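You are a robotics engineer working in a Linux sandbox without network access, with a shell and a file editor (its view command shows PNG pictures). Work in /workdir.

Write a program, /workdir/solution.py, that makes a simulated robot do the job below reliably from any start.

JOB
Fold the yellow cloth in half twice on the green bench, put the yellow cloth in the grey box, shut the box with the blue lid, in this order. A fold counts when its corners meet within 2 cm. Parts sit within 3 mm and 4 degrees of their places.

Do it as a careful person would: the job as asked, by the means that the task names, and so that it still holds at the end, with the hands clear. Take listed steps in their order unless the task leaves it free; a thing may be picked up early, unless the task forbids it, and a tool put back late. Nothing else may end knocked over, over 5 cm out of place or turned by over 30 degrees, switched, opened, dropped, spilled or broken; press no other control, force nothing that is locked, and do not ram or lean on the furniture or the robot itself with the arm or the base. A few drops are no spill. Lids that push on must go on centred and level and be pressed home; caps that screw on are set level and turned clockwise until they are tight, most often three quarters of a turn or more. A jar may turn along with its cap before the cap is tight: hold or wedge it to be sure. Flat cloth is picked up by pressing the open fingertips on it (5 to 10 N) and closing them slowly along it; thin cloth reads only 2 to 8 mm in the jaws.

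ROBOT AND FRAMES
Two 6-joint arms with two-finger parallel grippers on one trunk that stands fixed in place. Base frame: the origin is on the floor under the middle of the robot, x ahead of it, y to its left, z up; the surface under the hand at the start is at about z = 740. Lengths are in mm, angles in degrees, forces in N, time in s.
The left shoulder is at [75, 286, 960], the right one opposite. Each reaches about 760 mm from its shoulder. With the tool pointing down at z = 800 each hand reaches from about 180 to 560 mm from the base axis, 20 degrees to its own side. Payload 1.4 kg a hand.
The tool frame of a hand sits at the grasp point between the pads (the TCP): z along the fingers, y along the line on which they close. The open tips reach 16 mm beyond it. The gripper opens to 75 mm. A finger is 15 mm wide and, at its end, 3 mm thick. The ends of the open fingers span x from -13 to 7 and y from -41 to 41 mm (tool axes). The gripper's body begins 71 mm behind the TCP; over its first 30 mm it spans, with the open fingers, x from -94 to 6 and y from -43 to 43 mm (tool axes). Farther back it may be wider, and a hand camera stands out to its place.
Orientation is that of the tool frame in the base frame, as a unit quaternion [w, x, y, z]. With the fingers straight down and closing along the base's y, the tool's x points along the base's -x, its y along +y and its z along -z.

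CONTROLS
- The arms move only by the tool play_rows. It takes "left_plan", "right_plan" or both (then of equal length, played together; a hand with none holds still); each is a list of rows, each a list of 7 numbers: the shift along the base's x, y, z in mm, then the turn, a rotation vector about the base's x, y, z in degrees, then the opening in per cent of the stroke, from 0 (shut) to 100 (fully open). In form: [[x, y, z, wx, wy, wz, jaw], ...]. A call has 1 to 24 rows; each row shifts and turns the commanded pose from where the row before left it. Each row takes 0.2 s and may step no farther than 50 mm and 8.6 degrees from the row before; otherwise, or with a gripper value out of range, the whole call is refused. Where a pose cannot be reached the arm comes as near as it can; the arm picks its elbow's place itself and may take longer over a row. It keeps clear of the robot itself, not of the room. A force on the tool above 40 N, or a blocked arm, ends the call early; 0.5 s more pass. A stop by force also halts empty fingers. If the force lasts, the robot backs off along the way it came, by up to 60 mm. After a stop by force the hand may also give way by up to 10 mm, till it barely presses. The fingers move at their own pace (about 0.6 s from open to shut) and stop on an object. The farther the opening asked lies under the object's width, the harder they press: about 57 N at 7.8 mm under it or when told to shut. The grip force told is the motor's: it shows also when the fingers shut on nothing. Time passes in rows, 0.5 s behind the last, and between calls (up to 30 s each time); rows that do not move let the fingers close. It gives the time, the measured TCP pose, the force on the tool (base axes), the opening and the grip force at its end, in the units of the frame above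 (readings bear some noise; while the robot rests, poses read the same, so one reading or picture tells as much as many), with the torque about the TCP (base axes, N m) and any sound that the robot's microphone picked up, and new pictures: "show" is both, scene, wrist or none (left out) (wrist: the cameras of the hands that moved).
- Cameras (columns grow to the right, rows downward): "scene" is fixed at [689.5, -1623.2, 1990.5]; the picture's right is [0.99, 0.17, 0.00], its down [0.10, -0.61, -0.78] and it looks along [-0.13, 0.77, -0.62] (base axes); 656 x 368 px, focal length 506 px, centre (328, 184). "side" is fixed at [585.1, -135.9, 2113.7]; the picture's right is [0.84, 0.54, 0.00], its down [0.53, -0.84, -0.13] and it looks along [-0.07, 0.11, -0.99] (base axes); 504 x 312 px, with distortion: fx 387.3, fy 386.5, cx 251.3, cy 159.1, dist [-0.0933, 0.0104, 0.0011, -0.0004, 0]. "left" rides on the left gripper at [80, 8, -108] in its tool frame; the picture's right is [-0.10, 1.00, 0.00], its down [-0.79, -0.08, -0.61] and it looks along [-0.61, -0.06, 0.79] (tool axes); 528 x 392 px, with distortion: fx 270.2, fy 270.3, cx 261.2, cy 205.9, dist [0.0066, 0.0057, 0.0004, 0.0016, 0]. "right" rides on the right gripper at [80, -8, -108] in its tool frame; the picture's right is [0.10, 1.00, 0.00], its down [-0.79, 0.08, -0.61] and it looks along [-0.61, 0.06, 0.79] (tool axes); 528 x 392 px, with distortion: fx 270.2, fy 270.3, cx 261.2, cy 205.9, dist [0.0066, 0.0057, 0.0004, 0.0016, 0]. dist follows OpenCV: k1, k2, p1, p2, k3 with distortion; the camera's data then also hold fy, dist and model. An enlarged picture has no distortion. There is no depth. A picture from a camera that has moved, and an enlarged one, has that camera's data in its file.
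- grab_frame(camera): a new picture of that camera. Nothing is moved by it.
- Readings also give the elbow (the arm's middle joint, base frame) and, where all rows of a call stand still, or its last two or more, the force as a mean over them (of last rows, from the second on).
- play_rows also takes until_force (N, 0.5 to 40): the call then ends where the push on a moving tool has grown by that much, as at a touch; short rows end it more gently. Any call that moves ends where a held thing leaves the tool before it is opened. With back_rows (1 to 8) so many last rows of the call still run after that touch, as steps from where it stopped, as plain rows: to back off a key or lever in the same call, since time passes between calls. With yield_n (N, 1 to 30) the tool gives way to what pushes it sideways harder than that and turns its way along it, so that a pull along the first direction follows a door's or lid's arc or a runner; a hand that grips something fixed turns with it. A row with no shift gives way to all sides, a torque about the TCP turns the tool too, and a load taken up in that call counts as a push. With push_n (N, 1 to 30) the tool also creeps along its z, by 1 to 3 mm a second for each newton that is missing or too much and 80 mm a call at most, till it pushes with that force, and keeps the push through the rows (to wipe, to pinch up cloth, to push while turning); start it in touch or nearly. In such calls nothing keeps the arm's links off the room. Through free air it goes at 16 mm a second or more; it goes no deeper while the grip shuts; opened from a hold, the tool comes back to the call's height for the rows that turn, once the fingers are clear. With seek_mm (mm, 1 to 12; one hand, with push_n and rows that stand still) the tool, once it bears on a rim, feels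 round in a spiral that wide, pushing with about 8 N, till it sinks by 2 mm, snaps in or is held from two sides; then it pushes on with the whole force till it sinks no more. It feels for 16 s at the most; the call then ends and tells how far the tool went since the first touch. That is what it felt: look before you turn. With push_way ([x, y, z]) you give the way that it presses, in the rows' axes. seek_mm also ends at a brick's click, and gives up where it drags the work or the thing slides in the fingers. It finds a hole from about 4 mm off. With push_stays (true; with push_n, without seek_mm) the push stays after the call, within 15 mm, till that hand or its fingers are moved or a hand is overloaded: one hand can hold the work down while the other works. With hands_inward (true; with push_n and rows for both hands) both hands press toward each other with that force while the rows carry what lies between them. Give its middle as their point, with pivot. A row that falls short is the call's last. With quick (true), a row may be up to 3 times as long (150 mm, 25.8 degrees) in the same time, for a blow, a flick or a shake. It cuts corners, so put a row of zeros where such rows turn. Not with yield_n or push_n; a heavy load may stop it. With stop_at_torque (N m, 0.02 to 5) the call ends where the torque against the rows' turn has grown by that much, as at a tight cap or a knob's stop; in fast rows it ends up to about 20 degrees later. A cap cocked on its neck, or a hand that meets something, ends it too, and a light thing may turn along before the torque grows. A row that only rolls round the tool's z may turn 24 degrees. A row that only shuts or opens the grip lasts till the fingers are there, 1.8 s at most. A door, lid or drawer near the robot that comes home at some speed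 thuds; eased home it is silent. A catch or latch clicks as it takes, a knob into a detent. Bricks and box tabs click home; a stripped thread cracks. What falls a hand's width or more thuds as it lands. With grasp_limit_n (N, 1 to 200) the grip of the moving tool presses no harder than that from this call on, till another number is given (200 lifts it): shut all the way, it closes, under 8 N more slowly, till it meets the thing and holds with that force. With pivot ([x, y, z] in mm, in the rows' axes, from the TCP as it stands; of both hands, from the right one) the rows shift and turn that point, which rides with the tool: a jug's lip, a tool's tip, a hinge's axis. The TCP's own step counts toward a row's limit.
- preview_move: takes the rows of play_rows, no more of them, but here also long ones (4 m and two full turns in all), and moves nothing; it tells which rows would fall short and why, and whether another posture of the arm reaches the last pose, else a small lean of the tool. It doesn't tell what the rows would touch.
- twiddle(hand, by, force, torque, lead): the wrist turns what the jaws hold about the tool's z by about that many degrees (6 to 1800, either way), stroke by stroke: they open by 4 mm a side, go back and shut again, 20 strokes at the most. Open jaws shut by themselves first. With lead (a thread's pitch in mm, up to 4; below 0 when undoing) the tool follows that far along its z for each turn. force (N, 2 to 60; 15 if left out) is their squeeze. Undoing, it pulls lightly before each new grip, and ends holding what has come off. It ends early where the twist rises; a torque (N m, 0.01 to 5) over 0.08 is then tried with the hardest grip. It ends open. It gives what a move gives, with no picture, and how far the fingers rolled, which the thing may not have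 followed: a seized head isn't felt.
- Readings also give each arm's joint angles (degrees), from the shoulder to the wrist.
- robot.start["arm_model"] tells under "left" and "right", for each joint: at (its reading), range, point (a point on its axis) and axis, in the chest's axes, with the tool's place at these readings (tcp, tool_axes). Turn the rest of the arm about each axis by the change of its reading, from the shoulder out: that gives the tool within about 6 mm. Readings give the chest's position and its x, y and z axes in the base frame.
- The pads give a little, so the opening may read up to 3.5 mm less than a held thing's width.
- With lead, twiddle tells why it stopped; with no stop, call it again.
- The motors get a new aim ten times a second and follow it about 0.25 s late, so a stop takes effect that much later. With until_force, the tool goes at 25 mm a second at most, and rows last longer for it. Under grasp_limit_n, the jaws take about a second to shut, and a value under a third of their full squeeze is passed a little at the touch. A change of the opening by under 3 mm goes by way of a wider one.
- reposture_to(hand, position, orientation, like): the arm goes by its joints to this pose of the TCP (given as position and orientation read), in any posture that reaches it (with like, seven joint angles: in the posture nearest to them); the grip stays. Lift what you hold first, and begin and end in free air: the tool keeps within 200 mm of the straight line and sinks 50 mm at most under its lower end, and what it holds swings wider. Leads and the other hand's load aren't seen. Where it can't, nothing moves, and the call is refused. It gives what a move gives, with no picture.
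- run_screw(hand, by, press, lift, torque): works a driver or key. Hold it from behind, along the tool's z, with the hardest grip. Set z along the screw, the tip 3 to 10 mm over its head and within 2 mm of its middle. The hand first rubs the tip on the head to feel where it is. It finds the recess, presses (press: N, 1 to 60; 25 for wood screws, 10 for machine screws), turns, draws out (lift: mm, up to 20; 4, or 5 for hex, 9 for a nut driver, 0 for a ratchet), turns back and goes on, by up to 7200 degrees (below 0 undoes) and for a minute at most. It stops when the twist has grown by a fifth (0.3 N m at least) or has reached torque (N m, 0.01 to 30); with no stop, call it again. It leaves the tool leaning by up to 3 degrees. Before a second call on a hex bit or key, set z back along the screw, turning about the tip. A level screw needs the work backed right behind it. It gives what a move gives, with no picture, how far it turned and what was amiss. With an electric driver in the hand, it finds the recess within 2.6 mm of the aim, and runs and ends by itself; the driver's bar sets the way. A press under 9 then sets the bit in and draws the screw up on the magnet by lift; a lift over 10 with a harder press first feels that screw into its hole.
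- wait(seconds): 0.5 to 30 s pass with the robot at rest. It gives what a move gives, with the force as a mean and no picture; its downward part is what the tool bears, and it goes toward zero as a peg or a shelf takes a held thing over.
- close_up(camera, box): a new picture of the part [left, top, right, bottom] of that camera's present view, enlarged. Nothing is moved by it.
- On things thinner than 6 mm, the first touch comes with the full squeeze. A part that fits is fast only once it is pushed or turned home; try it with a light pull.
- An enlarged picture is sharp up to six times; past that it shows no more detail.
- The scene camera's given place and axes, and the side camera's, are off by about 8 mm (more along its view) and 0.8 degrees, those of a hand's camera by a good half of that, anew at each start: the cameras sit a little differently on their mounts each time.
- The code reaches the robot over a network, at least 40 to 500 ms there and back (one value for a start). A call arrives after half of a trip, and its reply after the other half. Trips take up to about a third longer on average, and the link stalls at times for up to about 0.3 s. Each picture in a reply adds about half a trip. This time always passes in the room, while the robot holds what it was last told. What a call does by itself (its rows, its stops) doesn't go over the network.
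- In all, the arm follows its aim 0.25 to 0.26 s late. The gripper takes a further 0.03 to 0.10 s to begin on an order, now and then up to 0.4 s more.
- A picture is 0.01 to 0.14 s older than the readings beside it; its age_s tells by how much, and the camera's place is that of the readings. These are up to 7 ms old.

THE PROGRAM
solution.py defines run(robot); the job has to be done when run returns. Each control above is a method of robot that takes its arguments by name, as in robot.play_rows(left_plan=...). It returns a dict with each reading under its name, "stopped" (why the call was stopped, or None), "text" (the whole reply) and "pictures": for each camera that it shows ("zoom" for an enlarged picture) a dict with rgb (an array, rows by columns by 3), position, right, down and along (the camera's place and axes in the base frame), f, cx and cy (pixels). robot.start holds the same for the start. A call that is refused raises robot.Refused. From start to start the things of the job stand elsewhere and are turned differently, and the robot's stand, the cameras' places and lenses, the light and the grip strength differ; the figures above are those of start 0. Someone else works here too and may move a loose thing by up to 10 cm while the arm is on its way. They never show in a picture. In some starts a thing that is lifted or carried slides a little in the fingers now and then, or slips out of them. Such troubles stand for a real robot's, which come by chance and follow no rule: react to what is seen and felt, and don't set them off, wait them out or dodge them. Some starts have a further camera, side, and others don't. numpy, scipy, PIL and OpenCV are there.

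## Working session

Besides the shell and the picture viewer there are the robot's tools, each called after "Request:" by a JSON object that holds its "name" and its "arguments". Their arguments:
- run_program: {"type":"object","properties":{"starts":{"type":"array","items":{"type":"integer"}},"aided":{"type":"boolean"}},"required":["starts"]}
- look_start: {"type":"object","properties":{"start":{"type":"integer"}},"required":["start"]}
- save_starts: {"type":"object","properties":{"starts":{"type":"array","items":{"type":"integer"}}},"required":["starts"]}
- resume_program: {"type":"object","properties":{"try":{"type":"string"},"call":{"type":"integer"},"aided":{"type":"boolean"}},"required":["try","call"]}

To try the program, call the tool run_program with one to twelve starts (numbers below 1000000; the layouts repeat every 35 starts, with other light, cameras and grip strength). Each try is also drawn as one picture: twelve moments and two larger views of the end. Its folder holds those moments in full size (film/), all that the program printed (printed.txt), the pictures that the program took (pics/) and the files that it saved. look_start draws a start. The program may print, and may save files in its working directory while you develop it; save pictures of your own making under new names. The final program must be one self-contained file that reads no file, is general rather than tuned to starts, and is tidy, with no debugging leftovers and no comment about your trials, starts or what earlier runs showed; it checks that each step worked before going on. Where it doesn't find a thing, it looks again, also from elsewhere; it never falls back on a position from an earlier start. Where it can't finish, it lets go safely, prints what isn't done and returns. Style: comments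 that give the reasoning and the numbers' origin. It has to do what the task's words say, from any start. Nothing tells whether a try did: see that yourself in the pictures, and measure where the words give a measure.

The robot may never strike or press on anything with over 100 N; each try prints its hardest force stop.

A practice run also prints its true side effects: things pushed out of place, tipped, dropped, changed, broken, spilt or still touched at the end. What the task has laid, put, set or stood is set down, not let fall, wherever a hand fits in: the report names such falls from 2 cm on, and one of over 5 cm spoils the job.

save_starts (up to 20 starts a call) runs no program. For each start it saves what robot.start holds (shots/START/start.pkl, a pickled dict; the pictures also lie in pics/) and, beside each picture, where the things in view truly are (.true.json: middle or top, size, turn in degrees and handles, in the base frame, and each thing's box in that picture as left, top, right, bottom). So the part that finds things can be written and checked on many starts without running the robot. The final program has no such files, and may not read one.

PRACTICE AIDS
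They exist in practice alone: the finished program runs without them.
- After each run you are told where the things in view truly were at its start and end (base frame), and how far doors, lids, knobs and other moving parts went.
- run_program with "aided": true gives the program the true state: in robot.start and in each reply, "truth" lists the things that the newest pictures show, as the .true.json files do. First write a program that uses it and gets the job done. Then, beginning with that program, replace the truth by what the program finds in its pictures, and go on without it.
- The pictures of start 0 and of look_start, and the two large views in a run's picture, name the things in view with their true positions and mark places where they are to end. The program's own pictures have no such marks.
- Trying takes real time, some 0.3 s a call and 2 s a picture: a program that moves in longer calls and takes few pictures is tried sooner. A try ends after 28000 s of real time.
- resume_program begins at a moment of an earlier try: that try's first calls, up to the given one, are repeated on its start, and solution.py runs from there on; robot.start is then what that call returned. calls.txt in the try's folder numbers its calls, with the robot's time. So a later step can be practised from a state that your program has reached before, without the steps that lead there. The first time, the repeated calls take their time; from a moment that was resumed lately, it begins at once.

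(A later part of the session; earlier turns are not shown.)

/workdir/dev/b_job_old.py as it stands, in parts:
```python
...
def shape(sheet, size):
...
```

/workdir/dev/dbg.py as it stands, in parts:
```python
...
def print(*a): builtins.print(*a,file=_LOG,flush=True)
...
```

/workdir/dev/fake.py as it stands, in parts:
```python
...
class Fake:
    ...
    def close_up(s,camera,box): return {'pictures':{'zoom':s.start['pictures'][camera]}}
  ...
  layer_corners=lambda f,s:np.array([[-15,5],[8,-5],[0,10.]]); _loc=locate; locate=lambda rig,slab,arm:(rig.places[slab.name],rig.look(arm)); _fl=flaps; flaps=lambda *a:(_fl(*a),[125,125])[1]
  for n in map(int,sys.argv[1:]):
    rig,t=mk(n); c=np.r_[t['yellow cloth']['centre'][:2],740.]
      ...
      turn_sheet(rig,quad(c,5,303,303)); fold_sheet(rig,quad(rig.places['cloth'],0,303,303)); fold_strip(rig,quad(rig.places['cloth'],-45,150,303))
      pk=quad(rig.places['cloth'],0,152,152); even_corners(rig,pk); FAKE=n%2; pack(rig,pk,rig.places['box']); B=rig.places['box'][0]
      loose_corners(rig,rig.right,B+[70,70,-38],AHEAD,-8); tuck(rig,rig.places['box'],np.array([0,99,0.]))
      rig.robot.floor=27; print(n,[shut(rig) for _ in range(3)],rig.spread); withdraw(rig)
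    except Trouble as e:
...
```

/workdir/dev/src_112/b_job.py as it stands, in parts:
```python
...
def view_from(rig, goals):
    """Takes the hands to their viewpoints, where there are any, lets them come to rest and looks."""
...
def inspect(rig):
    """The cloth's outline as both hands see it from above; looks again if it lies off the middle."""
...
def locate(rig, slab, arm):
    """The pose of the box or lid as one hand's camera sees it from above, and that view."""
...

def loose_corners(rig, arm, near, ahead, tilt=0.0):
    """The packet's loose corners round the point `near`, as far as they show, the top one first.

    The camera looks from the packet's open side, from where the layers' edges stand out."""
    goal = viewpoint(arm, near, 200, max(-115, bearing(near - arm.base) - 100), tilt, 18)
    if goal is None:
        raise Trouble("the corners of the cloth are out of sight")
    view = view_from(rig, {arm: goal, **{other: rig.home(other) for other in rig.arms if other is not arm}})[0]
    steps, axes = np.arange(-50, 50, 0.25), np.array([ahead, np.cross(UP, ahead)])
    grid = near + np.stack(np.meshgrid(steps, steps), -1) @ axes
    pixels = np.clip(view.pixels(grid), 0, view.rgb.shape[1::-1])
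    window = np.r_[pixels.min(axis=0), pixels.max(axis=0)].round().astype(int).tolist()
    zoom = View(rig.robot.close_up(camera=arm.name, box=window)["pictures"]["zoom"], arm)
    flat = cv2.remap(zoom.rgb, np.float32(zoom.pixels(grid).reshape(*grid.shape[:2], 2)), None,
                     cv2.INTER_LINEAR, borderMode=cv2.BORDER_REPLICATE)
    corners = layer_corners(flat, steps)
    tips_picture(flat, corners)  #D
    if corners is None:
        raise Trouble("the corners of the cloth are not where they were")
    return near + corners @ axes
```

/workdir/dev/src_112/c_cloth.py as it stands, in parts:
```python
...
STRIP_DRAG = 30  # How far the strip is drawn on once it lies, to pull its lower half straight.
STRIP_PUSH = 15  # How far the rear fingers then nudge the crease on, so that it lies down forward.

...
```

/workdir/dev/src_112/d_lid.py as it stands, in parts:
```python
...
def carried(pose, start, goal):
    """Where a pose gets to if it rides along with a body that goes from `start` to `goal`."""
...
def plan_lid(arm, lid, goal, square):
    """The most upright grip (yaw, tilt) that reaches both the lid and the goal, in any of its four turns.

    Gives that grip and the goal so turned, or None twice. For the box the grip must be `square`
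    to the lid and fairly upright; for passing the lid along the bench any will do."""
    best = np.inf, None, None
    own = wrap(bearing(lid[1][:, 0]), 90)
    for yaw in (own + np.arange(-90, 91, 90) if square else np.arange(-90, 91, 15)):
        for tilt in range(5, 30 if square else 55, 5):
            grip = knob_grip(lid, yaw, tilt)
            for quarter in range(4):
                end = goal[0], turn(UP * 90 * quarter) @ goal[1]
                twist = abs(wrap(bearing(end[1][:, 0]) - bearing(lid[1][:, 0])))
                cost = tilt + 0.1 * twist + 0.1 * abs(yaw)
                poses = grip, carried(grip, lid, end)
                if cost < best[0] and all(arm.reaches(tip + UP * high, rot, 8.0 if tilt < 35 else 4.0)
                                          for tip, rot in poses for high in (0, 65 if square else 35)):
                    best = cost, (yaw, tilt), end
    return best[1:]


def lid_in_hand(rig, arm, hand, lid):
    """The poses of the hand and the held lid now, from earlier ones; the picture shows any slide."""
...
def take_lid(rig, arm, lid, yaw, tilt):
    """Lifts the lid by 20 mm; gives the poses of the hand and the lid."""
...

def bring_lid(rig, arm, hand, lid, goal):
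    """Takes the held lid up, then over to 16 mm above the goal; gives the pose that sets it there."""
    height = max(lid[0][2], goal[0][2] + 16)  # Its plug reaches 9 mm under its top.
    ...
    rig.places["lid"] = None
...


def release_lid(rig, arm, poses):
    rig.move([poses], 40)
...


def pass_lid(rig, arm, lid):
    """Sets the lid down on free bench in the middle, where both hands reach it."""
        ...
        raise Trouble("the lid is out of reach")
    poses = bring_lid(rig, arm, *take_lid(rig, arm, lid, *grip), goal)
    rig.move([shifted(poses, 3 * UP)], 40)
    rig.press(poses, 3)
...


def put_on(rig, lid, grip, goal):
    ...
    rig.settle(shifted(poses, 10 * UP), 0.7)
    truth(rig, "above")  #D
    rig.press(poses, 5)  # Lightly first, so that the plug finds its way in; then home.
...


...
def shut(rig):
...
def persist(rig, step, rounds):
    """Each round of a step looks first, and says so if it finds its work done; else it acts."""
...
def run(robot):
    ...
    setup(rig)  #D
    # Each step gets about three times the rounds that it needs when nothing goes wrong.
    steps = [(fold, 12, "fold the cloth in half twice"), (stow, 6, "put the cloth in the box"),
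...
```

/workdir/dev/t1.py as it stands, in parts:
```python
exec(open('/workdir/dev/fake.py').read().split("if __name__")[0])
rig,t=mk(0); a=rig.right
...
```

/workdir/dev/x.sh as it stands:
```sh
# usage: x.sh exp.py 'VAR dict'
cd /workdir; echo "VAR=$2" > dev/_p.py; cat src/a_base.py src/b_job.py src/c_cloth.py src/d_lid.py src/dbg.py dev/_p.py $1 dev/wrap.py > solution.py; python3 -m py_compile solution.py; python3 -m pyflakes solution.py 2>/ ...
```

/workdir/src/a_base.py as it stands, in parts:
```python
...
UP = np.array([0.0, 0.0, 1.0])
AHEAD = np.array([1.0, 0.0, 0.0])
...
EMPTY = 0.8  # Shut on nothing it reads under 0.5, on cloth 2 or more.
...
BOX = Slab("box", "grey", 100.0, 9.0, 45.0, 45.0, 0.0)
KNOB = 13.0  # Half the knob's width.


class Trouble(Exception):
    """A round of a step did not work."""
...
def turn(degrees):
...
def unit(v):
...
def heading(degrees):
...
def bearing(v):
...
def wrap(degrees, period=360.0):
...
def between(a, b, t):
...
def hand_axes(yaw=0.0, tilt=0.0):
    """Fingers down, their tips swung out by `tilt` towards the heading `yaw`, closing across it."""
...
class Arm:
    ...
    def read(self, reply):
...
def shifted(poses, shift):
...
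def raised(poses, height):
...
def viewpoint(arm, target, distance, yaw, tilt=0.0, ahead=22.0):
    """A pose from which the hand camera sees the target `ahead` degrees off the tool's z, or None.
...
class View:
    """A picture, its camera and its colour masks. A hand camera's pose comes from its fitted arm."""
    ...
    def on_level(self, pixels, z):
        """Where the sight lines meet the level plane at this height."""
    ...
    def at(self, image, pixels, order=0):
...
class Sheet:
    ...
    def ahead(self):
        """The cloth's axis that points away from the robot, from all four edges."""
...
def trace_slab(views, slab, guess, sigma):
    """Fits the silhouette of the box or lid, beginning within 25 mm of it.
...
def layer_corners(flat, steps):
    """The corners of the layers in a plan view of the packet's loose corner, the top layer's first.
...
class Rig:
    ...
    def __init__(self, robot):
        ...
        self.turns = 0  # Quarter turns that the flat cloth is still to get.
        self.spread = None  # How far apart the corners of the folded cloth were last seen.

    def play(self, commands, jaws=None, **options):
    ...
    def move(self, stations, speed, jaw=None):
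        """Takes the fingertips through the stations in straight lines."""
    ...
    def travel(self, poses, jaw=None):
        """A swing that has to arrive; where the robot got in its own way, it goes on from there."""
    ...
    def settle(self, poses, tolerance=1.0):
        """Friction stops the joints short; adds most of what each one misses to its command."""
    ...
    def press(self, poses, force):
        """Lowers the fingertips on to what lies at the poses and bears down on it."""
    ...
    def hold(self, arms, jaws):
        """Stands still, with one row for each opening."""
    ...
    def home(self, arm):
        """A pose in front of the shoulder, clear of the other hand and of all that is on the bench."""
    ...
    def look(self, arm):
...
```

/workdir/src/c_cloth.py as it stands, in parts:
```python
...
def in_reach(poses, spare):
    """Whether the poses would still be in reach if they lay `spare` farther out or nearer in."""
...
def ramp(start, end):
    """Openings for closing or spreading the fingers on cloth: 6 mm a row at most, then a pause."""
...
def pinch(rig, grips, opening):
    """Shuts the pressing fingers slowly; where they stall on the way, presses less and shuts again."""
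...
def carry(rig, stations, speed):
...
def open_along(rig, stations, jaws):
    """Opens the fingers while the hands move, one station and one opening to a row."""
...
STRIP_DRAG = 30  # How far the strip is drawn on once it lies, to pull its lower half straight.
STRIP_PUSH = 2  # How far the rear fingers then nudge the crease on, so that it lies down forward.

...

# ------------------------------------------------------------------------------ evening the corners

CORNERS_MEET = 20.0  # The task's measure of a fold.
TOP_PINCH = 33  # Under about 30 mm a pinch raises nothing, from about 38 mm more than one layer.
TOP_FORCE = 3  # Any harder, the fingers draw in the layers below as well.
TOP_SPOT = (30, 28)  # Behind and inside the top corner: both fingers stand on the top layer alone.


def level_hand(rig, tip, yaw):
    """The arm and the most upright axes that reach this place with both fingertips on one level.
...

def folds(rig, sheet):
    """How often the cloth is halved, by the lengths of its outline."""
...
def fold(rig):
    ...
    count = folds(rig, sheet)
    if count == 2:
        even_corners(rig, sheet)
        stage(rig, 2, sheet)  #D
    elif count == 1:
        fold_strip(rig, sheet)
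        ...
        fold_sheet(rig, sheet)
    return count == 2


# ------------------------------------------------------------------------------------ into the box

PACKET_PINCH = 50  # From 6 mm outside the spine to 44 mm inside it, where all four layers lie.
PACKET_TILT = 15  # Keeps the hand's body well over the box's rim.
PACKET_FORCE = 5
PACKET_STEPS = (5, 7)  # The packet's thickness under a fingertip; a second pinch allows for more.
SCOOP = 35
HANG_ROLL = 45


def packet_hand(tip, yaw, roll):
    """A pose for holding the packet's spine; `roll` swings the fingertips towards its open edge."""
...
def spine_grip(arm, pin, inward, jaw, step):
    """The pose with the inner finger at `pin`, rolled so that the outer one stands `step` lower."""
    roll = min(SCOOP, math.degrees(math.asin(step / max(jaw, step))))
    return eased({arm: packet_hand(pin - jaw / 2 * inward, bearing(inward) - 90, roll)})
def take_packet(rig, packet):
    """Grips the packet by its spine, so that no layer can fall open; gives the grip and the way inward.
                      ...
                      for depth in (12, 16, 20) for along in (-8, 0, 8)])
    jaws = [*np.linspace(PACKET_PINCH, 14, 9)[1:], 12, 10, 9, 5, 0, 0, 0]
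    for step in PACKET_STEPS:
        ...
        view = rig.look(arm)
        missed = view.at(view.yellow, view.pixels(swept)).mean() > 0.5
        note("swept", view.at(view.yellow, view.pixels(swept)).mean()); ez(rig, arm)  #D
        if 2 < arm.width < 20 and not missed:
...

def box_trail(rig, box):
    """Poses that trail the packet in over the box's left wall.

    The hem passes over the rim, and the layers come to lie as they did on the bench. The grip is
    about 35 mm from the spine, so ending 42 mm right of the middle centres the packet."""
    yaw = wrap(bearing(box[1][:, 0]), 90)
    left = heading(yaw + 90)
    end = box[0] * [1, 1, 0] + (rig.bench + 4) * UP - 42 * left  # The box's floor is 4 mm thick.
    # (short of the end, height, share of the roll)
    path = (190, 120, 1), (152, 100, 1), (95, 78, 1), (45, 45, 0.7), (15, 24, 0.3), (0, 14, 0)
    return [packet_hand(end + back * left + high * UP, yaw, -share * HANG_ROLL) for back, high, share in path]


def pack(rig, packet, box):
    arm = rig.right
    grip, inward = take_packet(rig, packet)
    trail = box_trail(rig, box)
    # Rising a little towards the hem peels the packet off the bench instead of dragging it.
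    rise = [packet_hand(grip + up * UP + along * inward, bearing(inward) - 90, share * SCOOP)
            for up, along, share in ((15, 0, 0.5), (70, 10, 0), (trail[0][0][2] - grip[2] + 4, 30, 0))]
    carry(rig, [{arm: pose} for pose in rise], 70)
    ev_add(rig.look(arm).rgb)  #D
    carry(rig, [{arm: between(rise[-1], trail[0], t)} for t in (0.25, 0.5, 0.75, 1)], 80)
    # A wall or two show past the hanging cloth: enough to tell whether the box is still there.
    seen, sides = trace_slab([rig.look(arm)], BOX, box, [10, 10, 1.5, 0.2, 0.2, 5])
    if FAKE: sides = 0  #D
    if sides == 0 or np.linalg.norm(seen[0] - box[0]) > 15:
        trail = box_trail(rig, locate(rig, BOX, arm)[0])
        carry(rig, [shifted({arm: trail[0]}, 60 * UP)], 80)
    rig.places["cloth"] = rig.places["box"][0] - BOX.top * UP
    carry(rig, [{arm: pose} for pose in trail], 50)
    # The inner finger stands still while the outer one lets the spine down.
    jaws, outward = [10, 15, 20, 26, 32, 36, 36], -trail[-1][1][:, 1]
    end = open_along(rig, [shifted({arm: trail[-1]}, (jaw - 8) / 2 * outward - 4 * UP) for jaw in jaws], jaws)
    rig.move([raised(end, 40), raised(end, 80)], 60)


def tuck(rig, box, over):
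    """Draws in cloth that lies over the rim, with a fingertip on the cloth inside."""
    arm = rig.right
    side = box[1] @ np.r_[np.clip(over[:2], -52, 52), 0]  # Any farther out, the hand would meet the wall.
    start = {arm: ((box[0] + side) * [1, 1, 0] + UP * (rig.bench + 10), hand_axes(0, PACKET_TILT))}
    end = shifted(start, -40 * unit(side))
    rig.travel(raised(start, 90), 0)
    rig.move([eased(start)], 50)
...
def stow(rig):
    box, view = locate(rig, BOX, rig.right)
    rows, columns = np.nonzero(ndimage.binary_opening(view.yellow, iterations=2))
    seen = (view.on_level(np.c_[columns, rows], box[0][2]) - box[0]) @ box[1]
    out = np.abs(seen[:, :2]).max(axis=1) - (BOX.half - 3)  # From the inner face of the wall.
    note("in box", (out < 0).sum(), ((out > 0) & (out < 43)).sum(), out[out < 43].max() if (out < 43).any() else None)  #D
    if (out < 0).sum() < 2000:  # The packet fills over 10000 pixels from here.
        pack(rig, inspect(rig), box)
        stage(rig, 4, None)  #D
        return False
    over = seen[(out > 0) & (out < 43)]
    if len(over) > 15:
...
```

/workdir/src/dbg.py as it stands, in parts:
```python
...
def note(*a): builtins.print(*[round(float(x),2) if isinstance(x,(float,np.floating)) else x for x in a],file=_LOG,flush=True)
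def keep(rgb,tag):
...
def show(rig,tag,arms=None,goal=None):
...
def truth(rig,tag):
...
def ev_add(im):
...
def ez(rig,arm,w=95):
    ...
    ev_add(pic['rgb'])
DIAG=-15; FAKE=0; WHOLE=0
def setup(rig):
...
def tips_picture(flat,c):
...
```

View /workdir/dev/m.png

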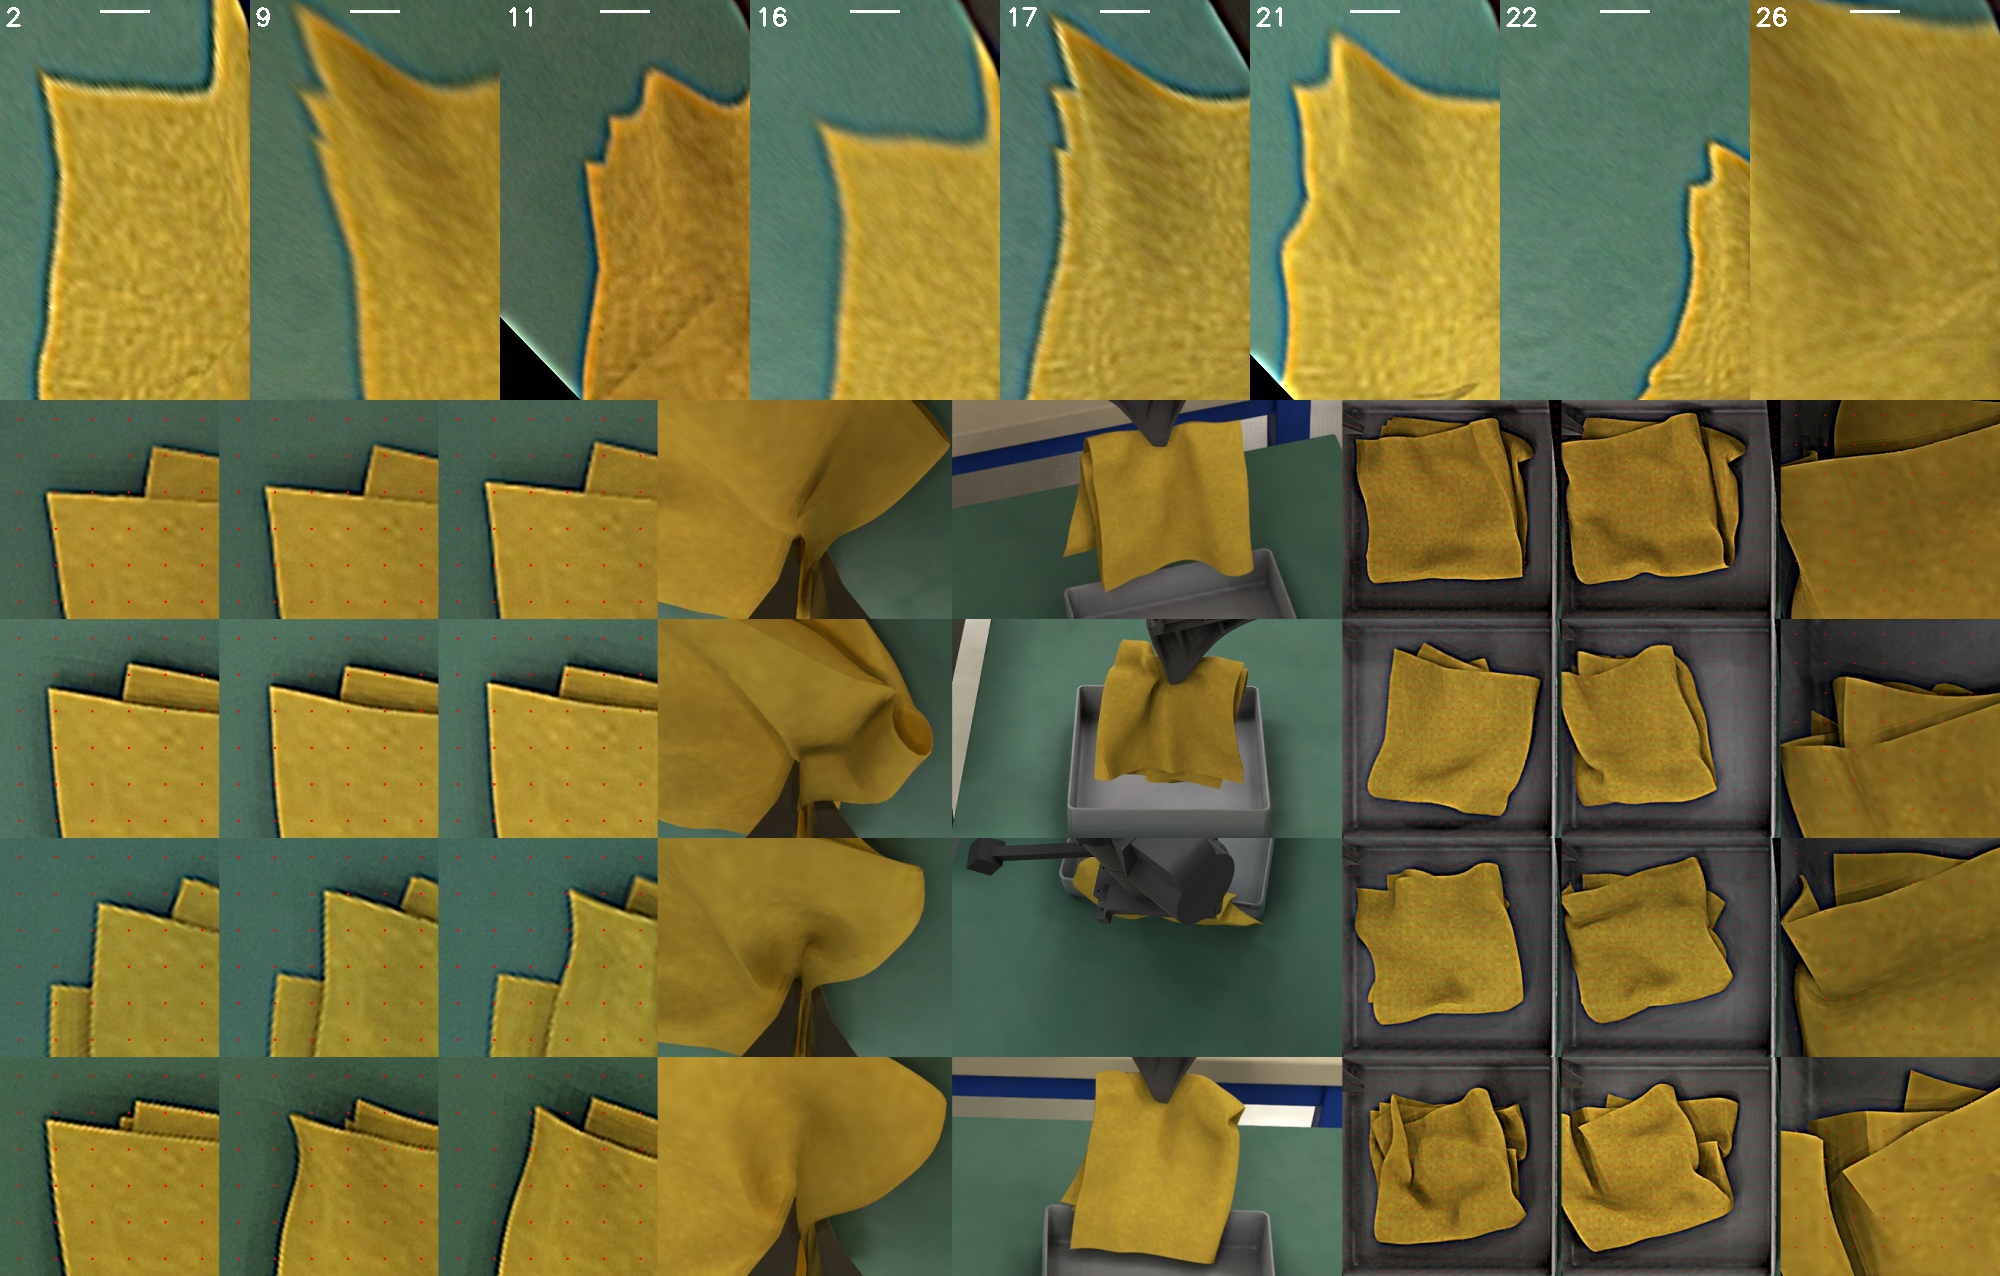

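```bash
cd /workdir && S=.55 X=1700 python3 dev/ev.py 106; for d in runs/106_*; do echo "$(basename $d) $(grep -E '^VAR' $d/log.txt | cut -c1-32) $(grep -E 'TROUBLE|^extents' $d/log.txt | tr '\n' ' ' | cut -c1-140)"; done
```

```text
106_start10 VAR {'spin': 90, 'toes': (0, 0), extents [123.0, 116.0] 8.3 3.3 
106_start11 VAR {'spin': 90, 'toes': (16, -3 extents [121.0, 126.0] 11.5 3.1 TROUBLE fold a move was cut short 
106_start12 VAR {'spin': 90, 'toes': (16, -3 extents [124.0, 105.0] 7.8 3.0 
106_start14 VAR {'spin': 90, 'toes': (16, -3 extents [150.0, 131.0] 45.1 2.7 TROUBLE fold the fingers did not get both layers 
106_start19 VAR {'spin': -90, 'toes': (0, 0) extents [107.0, 126.0] 3.8 3.9 
106_start2 VAR {'spin': 90, 'toes': (0, 0), extents [119.0, 112.0] 4.5 4.9 
106_start20 VAR {'spin': -90, 'toes': (0, 0) extents [121.0, 123.0] 4.2 3.8 
106_start25 VAR {'spin': -90, 'toes': (0, 0) TROUBLE fold the cloth has been moved 
106_start29 VAR {'spin': -90, 'probe': False TROUBLE fold the cloth has been moved 
106_start3 VAR {'spin': -90, 'probe': False extents [131.0, 118.0] 2.8 3.3 
106_start33 VAR {'spin': -90, 'probe': True, extents [103.0, 126.0] 3.5 3.2 
106_start4 VAR {'spin': 90, 'toes': (0, 0), extents [126.0, 112.0] 3.4 3.3 
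```

View /workdir/dev/m.png

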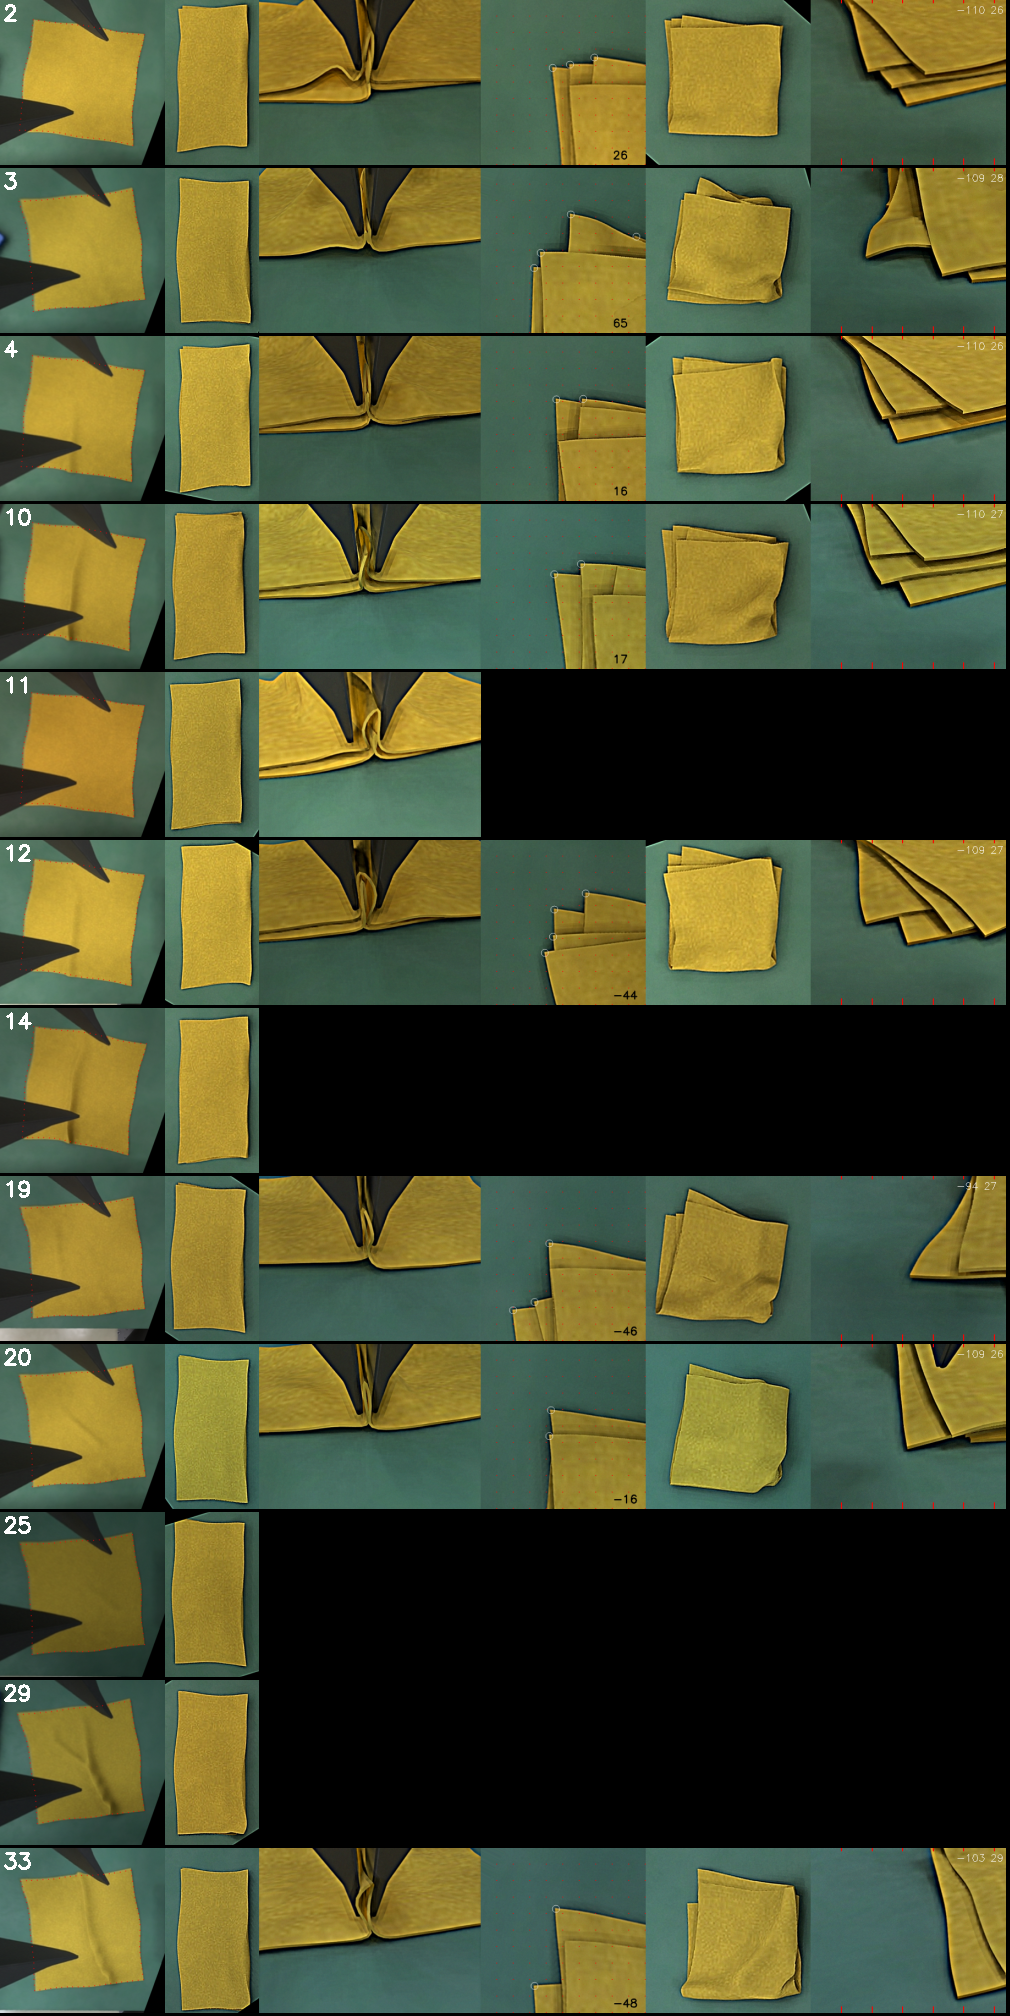

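```bash
cd /workdir && cp -r src dev/src_113 && python3 - <<'E'
def edit(p):
    global s,P
    if P: open(P,'w').write(s)
    P=p
    if p: s=open(p).read()
def rep(a,b):
    global s
    assert s.count(a)==1,(s.count(a),a)
    s=s.replace(a,b)
def span(a,b,t):
    global s
    i=s.index(a); j=s.index(b,i) if b else len(s); s=s[:i]+t+s[j:]
P=None
edit('src/c_cloth.py')
rep("STRIP_PUSH = 2 ","STRIP_PUSH = 15 ")
span('def level_hand(','def folds(','''def level_hand(arms, tip, yaw, least_tilt):
    """The arm and the most upright axes that reach this place with both fingertips on one level.

    If one stood lower, it would drag the whole packet along instead of raising a tuft."""
    for tilt in range(least_tilt, 48, 4):
        for twist in (0, 15):
            for arm in sorted(arms, key=lambda arm: np.linalg.norm(tip - arm.base)):
                rot = hand_axes(yaw - arm.side * twist, tilt)
                if in_reach({arm: (tip, rot)}, 15):
                    return arm, rot
    raise Trouble("the corners of the cloth are out of reach")


def in_walls(point, box):
    """The nearest point at which the fingers fit inside the box, if there is one round them."""
    if box is None:
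        return point
    return box[0] + box[1] @ np.clip((point - box[0]) @ box[1], -HAND_ROOM, HAND_ROOM)


def draw_top(rig, spot, goal, yaw, opening, box):
    """Pinches the top layer at the spot and takes it to the goal; gives the width that it pinched."""
    arm, rot = level_hand(rig.arms, goal, yaw, 12) if box is None else level_hand([rig.right], goal, yaw, 20)
    grip = end = {arm: (spot, rot)}
    rig.travel({other: rig.home(other) for other in rig.arms if other is not arm})
    rig.travel(raised(grip, 70), opening)
    rig.move([shifted(grip, 14 * UP)], 70)
    rig.settle(shifted(grip, 14 * UP), 2)
    rig.press(grip, TOP_FORCE)
    pinch(rig, grip, opening)
    width = arm.width
    note("top", arm.name, opening, (goal - spot)[:2], width, spot[:2])  #D
    if EMPTY < width < 4.5:  # One layer, doubled, reads 2 to 3 mm.
        end = {arm: (goal, rot)}
        # Friction in the joints holds the hand about 4 mm back.
        rig.move([shifted(grip, 12 * UP), shifted(end, 12 * UP + 4 * heading(bearing(goal - spot)))], 30)
        rig.press(end, TOP_FORCE)
    rig.hold([arm], ramp(0, opening + 4))
    rig.move([shifted(end, 10 * UP), raised(end, 70)], 60)
    return width


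def even_corners(rig, near, ahead, box=None):
    """Measures how the four corners meet, and takes the top one to the others; gives their spread.

    The open edge is on the left while the packet is on the bench, on the right in the box."""
    eye = rig.left if box is None else rig.right
    axes, opening = np.array([ahead, eye.side * np.cross(UP, ahead)]), TOP_PINCH
    for tries_left in range(3, -1, -1):
        corners = loose_corners(rig, eye, near, axes, 0 if box is None else -12)
        gaps = np.linalg.norm(corners[:, None] - corners, axis=-1)
        if len(corners) == 1:
            break
        # Hanging from one hand sets the top corner back a little, so on the bench it is aimed ahead.
        low, high = corners[1:].min(axis=0), corners[1:].max(axis=0)
        miss = (low + high) / 2 + (3 if box is None else 0, 0) - corners[0]
        # Under 7 mm a pinch does as much harm as good; 4 mm are kept in hand for the measurement's error.
        if np.linalg.norm(miss) < (7 if gaps[0].max() > CORNERS_MEET - 4 else 11) or not tries_left:
            break
        spot = in_walls(near + (corners[0] - TOP_SPOT) @ axes, box)
        goal = in_walls(spot + np.clip(miss + (0, TOP_RIDGE), -30, 30) @ axes, box)
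        width = draw_top(rig, spot, goal, bearing(ahead), opening, box)
        opening += 3 * (int(width < EMPTY) - int(width > 4.5))
        near = near + corners.mean(axis=0) @ axes
    return gaps.max()


def even_on_bench(rig):
    """The top layer goes round the outside of the second crease, and so tends to end short."""
    packet = inspect(rig)
    outward = turn(45 * UP) @ packet.ahead()
    near = max(packet.corners, key=lambda corner: corner @ outward) - 12 * outward + 3 * UP
    rig.spreads["on the bench"] = even_corners(rig, near, packet.ahead())
    return True


def even_in_box(rig):
    """The layer that was lowest creeps outward on the way into the box, where it is the top one."""
    box, view = locate(rig, BOX, rig.right)
    yaw = wrap(bearing(box[1][:, 0]), 90)
    seen, outward = cloth_points(view, rig.bench + BOX_FLOOR + 3), heading(yaw - 45)
    if len(seen) == 0:
        raise Trouble("the cloth is not to be seen")
    rig.spreads["in the box"] = even_corners(rig, seen[np.argmax(seen @ outward)] - 12 * outward, heading(yaw), box)
    stage(rig, 4, None)  #D
    return True


''')
# move folds/fold before the evening section
i=s.index('def folds('); j=s.index('# ------------------------------------------------------------------------------------ into the box')
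blk=s[i:j]; s=s[:i]+s[j:]
blk=blk.replace('''    if count == 2:
        even_corners(rig, sheet)
        stage(rig, 2, sheet)  #D
    elif count == 1:''','''    if count == 2:
        return True
    if count == 1:''').replace("    return count == 2\n","    return False\n")
k=s.index('# ------------------------------------------------------------------------------ evening the corners'); s=s[:k]+blk+s[k:]
rep('''both fingers stand on the top layer alone.
''','''both fingers stand on the top layer alone.
TOP_RIDGE = 8  # So much cloth stays in the ridge that a pinch leaves, and draws the corner inward.
''')
span('def box_trail(','def tuck(','''def box_trail(rig, box):
    """Poses that take the hanging packet across the box and trail it back in over the right wall.

    So it is turned over, and its lowest layer comes to the top, where it can be put right. The
    grip is about 35 mm from the spine, so ending 44 mm left of the middle centres the packet."""
    yaw = wrap(bearing(box[1][:, 0]), 90)
    floor = box[0] * [1, 1, 0] + (rig.bench + BOX_FLOOR) * UP
    # (left of the middle, height); the hem hangs about 110 mm under the fingertips.
    path = (148, 120), (110, 160), (-146, 160), (-146, 125), (-108, 102), (-51, 78), (-1, 45), (29, 24), (44, 14)
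    shares = 1, 1, 1, 1, 1, 1, 0.6, 0.2, 0  #D
    return [packet_hand(floor + left * heading(yaw + 90) + high * UP, yaw, -share * HANG_ROLL) for (left, high), share in zip(path, shares)]  #D
    return [packet_hand(floor + left * heading(yaw + 90) + high * UP, yaw) for left, high in path]


def pack(rig, packet, box):
    arm = rig.right
    grip, inward = take_packet(rig, packet)
    trail = box_trail(rig, box)
    # Rising a little towards the hem peels the packet off the bench instead of dragging it.
    rise = [packet_hand(grip + up * UP + along * inward, bearing(inward) - 90)
            for up, along in ((15, 0), (70, 10), (trail[0][0][2] - grip[2] + 4, 30))]
    carry(rig, [{arm: pose} for pose in rise], 70)
    carry(rig, [{arm: between(rise[-1], trail[0], t)} for t in (0.25, 0.5, 0.75, 1)], 80)
    # A wall or two show past the hanging cloth: enough to tell whether the box is still there.
    seen, sides = trace_slab([rig.look(arm)], BOX, box, [10, 10, 1.5, 0.2, 0.2, 5])
    if FAKE == 1: sides = 0  #D
    if sides == 0 or np.linalg.norm(seen[0] - box[0]) > 15:
        trail = box_trail(rig, locate(rig, BOX, arm)[0])
    rig.places["cloth"] = rig.places["box"][0] - BOX.top * UP
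    carry(rig, [{arm: pose} for pose in trail[1:3]], 100)
    carry(rig, [{arm: pose} for pose in trail[3:]], 50)
    # The finger on the hem's side stands still while the other lets the spine down.
    jaws, left = [10, 15, 20, 26, 32, 36, 36], trail[-1][1][:, 1]
    end = open_along(rig, [shifted({arm: trail[-1]}, (jaw - 8) / 2 * left - 4 * UP) for jaw in jaws], jaws)
    rig.move([raised(end, 40), raised(end, 80)], 60)


''')
rep("def packet_hand(tip, yaw, roll):","def packet_hand(tip, yaw, roll=0.0):")
rep('''    side = box[1] @ np.r_[np.clip(over[:2], -52, 52), 0]  # Any farther out, the hand would meet the wall.
    start = {arm: ((box[0] + side) * [1, 1, 0] + UP * (rig.bench + 10), hand_axes(0, PACKET_TILT))}
    end = shifted(start, -40 * unit(side))
''','''    start = {arm: packet_hand(in_walls(over, box) * [1, 1, 0] + UP * (rig.bench + 10), 0)}
    end = shifted(start, 40 * unit(box[0] - over))
''')
span('''    rows, columns = np.nonzero(ndimage.binary_opening(view.yellow''','''    note("in box"''','''    seen = cloth_points(view, box[0][2])
    out = np.abs((seen - box[0]) @ box[1][:, :2]).max(axis=1) - (BOX.half - 3)  # From the inner face of the wall.
''')
rep("        stage(rig, 4, None)  #D\n        return False","        return False")
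rep("SCOOP = 35\nHANG_ROLL = 45\n","")
rep("roll = min(SCOOP, ","roll = min(10, ")
rep("PACKET_STEPS = (5, 7)","PACKET_STEPS = (4.5, 6.5)")
rep("[*np.linspace(PACKET_PINCH, 14, 9)[1:], 12, 10, 9, 5, 0, 0, 0]","[*np.linspace(PACKET_PINCH, 0, 12)[1:], 0, 0]")
rep(".mean() > 0.5\n",".mean() > 0.35\n")
rep("; ez(rig, arm)  #D","  #D")
edit('src/b_job.py')
span('def loose_corners(',None,'''def cloth_points(view, height):
    """Where the cloth's pixels lie if they are at this height."""
    rows, columns = np.nonzero(ndimage.binary_opening(view.yellow, iterations=2))
    return view.on_level(np.c_[columns, rows], height)


def loose_corners(rig, arm, near, axes, tilt):
    """The packet's loose corners that show, the top one first, from `near` along the two axes.

    The camera looks from the packet's open side, from where the layers' edges stand out."""
    goal = viewpoint(arm, near, 200, np.clip(bearing(near - arm.base) - 100 * arm.side, -115, 115), tilt, 18)
    if goal is None:
        raise Trouble("the corners of the cloth are out of sight")
    view = view_from(rig, {arm: goal, **{other: rig.home(other) for other in rig.arms if other is not arm}})[0]
    steps = np.arange(-50, 50, 0.25)
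    grid = near + np.stack(np.meshgrid(steps, steps), -1) @ axes
    pixels = np.clip(view.pixels(grid), 0, view.rgb.shape[1::-1])
    window = np.r_[pixels.min(axis=0), pixels.max(axis=0)].round().astype(int).tolist()
    zoom = View(rig.robot.close_up(camera=arm.name, box=window)["pictures"]["zoom"], arm)
    flat = cv2.remap(zoom.rgb, np.float32(zoom.pixels(grid).reshape(*grid.shape[:2], 2)), None,
                     cv2.INTER_LINEAR, borderMode=cv2.BORDER_REPLICATE)
    corners = layer_corners(flat, steps)
    tips_picture(flat, corners)  #D
    if arm.side < 0: ev_add(view.rgb[:260, 60:400])  #D
    if corners is None:
        raise Trouble("the corners of the cloth are not where they were")
    return corners


def box_stands(rig, box):
    """Whether the box is still there, under the lid that hides it from the right hand.

    The left hand looks at its wall: no bench may show where that should be, and no box before it."""
    yaw = wrap(bearing(box[1][:, 0]), 90)
    left = heading(yaw + 90)
    foot = box[0] + BOX.half * left - BOX.top * UP + np.outer(np.linspace(-80, 80, 9), heading(yaw))
    views = view_from(rig, {rig.left: viewpoint(rig.left, foot[4], 400, -80, 35)})
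    for view in views: keep(view.rgb, "stands"); note("stands", view.at(view.green, view.pixels(foot + 12 * UP)).sum(), view.at(view.grey, view.pixels(foot + 15 * left)).sum(), view.pixels(foot[::4]).round().tolist())  #D
    rig.travel({rig.left: rig.home(rig.left)})
    if FAKE == 2: globals().update(FAKE=0); return False  #D
    return not any(view.at(view.green, view.pixels(foot + 12 * UP)).any()
                   or view.at(view.grey, view.pixels(foot + 15 * left)).any() for view in views)


''')
edit('src/a_base.py')
rep('''        self.spread = None  # How far apart the corners of the folded cloth were last seen.
''','''        self.spreads = {}  # How far apart the folded cloth's corners were last seen, by place.
''')
rep('''KNOB = 13.0  # Half the knob's width.
''','''KNOB = 13.0  # Half the knob's width.
BOX_FLOOR = 4.0  # Its thickness.
HAND_ROOM = 54.0  # How far from the box's middle the fingertips can work without the hand meeting a wall.
''')
edit('src/d_lid.py')
span('def bring_lid(','def release_lid(','''def bring_lid(rig, arm, hand, lid, goal, above):
    """Takes the held lid up, then over to a place above the goal; gives the poses of hand and lid."""
    height = max(lid[0][2], goal[0][2] + above)
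    start, over = (np.r_[lid[0][:2], height], lid[1]), (np.r_[goal[0][:2], height], goal[1])
    rig.places["lid"] = None
    rig.move([{arm: carried(hand, lid, start)}], 60)
    rig.move([{arm: carried(hand, lid, between(start, over, t))} for t in (0.25, 0.5, 0.75, 1)], 100)
    hand, lid = lid_in_hand(rig, arm, hand, lid)
    rig.places["lid"] = goal
    return hand, lid


''')
rep('''def pass_lid(''','''def set_down(rig, arm, hand, lid, goal):
    poses = {arm: carried(*bring_lid(rig, arm, hand, lid, goal, 16), goal)}
    rig.move([shifted(poses, 3 * UP)], 40)
    rig.press(poses, 3)
    show(rig, "set", [arm], poses)  #D
    release_lid(rig, arm, poses)


def pass_lid(''')
span('''    poses = bring_lid(rig, arm, *take_lid(rig, arm, lid, *grip), goal)
    rig.move([shifted(poses, 3 * UP)], 40)''','''    truth(rig, "above")''','''    set_down(rig, arm, *take_lid(rig, arm, lid, *grip), goal)


def put_on(rig, lid, grip, goal):
    """The lid's plug goes 8 mm deep, and the arm sags by up to 10 mm: hence the heights."""
    arm = rig.right
    held = bring_lid(rig, arm, *take_lid(rig, arm, lid, *grip), goal, 24)
    if not box_stands(rig, rig.places["box"]):
        set_down(rig, arm, *held, lid)
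        raise Trouble("the box has been moved")
    poses = {arm: carried(*lid_in_hand(rig, arm, *held), goal)}
    rig.move([shifted(poses, 14 * UP)], 30)
    rig.settle(shifted(poses, 14 * UP), 0.7)
''')
rep("for high in (0, 65 if square else 35)","for high in (0, 70 if square else 35)")
span('''    # Each step gets about three times''',None,'''    # Each step gets about three times the rounds that it needs when nothing goes wrong. Corners
    # that cannot be evened are no reason to leave the rest of the job undone.
    steps = [(fold, 12, even_on_bench, "fold the cloth in half twice"),
             (stow, 6, even_in_box, "put the cloth in the box"),
             (shut, 10, None, "shut the box with the lid")]
    while steps and persist(rig, *steps[0][:2]):
        finish = steps.pop(0)[2]
        if finish is not None:
            persist(rig, finish, 3)
    persist(rig, withdraw, 3)
    undone = [words for *_, words in steps]
    for place in ("on the bench", "in the box")[:3 - len(steps)]:
        spread = rig.spreads.get(place)
        print(f"The corners {place} " + ("were not seen." if spread is None else f"lay within {spread:.0f} mm."))
        if spread is None or spread > CORNERS_MEET:
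            undone.append(f"bring all four corners within 2 cm {place}")
    print("Not done: " + "; ".join(undone) if undone else "Done.")
    note("END", undone, rig.spreads)  #D
''')
edit('src/dbg.py')
rep("DIAG=-15; FAKE=0; WHOLE=0","DIAG=-15; FAKE=0; WHOLE=0; HANG_ROLL=0")
edit('dev/fake.py')
rep("even_corners(rig,pk); FAKE=n%2;","inspect=lambda r:pk; even_on_bench(rig); FAKE=n%3;")
rep("loose_corners(rig,rig.right,B+[70,70,-38],AHEAD,-8); tuck(rig,rig.places['box'],np.array([0,99,0.]))","even_corners(rig,B+[70,-70,-38],AHEAD,rig.places['box']); tuck(rig,rig.places['box'],B+np.array([0,99,0.]))")
rep("[shut(rig) for _ in range(3)],rig.spread)","persist(rig,shut,6),rig.spreads)")
rep("  for n in map(","  _V=View.__init__\n  def _I(v,*a): _V(v,*a); v.yellow=v.green=v.grey=v.yellow&False\n  View.__init__=_I\n  for n in map(")
edit(None)
E
cat > dev/e.py <<'E'
def stage(rig,n,s):
    if n==4 and not WHOLE: raise Done
E
bash dev/x.sh dev/e.py "{1:dict(),3:dict(DIAG=-35),28:dict(WHOLE=1),
4:dict(HANG_ROLL=45),10:dict(HANG_ROLL=45,DIAG=-35),12:dict(HANG_ROLL=45,WHOLE=1,FAKE=2),
13:dict(PACKET_PINCH=40),14:dict(PACKET_PINCH=40,DIAG=-35),27:dict(PACKET_PINCH=40,WHOLE=1),
24:dict(PACKET_FORCE=9,PACKET_STEPS=(3.5,6)),25:dict(PACKET_FORCE=9,PACKET_STEPS=(3.5,6),DIAG=-35),16:dict(PACKET_FORCE=9,PACKET_STEPS=(3.5,6),WHOLE=1)}"; python3 dev/fake.py 0 17 16 27 26; grep -E "stands|^top" /tmp/log.txt | cut -c1-150 | sed -n '1,40p'
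```

```text
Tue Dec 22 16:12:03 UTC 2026
0 True {'on the bench': 25.079872407968907}
shut: the box has been moved
17 True {'on the bench': 25.079872407968907}
16 True {'on the bench': 25.079872407968907}
27 True {'on the bench': 25.079872407968907}
26 the left hand cannot reach [646. -76. 820.] ['<module>', 'fold_sheet', 'move', 'order', 'aim']
top left 33 [22.   5.5] 2.5 [462.5  50.3]
top left 33 [22.   5.5] 2.5 [460.2  53.6]
top left 33 [22.   5.5] 2.5 [457.8  56.9]
top right 33 [19.  -5.5] 2.5 [ 425. -367.]
top right 33 [19.  -3.7] 2.5 [ 422.7 -370.3]
top right 33 [19.  -0.3] 2.5 [ 420.3 -373.7]
stands 0 0 [[214.0, 128.0], [271.0, 129.0], [326.0, 129.0]]
top left 33 [22.   5.5] 2.5 [482.5  14.5]
top left 33 [22.   5.5] 2.5 [480.2  17.8]
top left 33 [22.   5.5] 2.5 [477.8  21.2]
top right 33 [19.  -5.5] 2.5 [ 575. -417.]
top right 33 [19.  -3.7] 2.5 [ 572.7 -420.3]
top right 33 [19.  -0.3] 2.5 [ 570.3 -423.7]
stands 0 0 [[214.0, 131.0], [271.0, 128.0], [325.0, 125.0]]
stands 0 0 [[214.0, 131.0], [271.0, 128.0], [325.0, 125.0]]
top left 33 [22.   5.5] 2.5 [462.5  14.5]
top left 33 [22.   5.5] 2.5 [460.2  17.8]
top left 33 [22.   5.5] 2.5 [457.8  21.2]
top right 33 [19.  -5.5] 2.5 [ 425. -467.]
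top right 33 [19.  -3.7] 2.5 [ 422.7 -470.3]
top right 33 [19.  -0.3] 2.5 [ 420.3 -473.7]
stands 0 0 [[214.0, 129.0], [271.0, 130.0], [325.0, 130.0]]
top left 33 [22.   5.5] 2.5 [482.5 100.3]
top left 33 [22.   5.5] 2.5 [480.2 103.6]
top left 33 [22.   5.5] 2.5 [477.8 106.9]
top right 33 [19.  -5.5] 2.5 [ 575. -317.]
top right 33 [19.  -3.7] 2.5 [ 572.7 -320.3]
top right 33 [19.  -0.3] 2.5 [ 570.3 -323.7]
stands 0 0 [[214.0, 129.0], [271.0, 129.0], [326.0, 129.0]]
```

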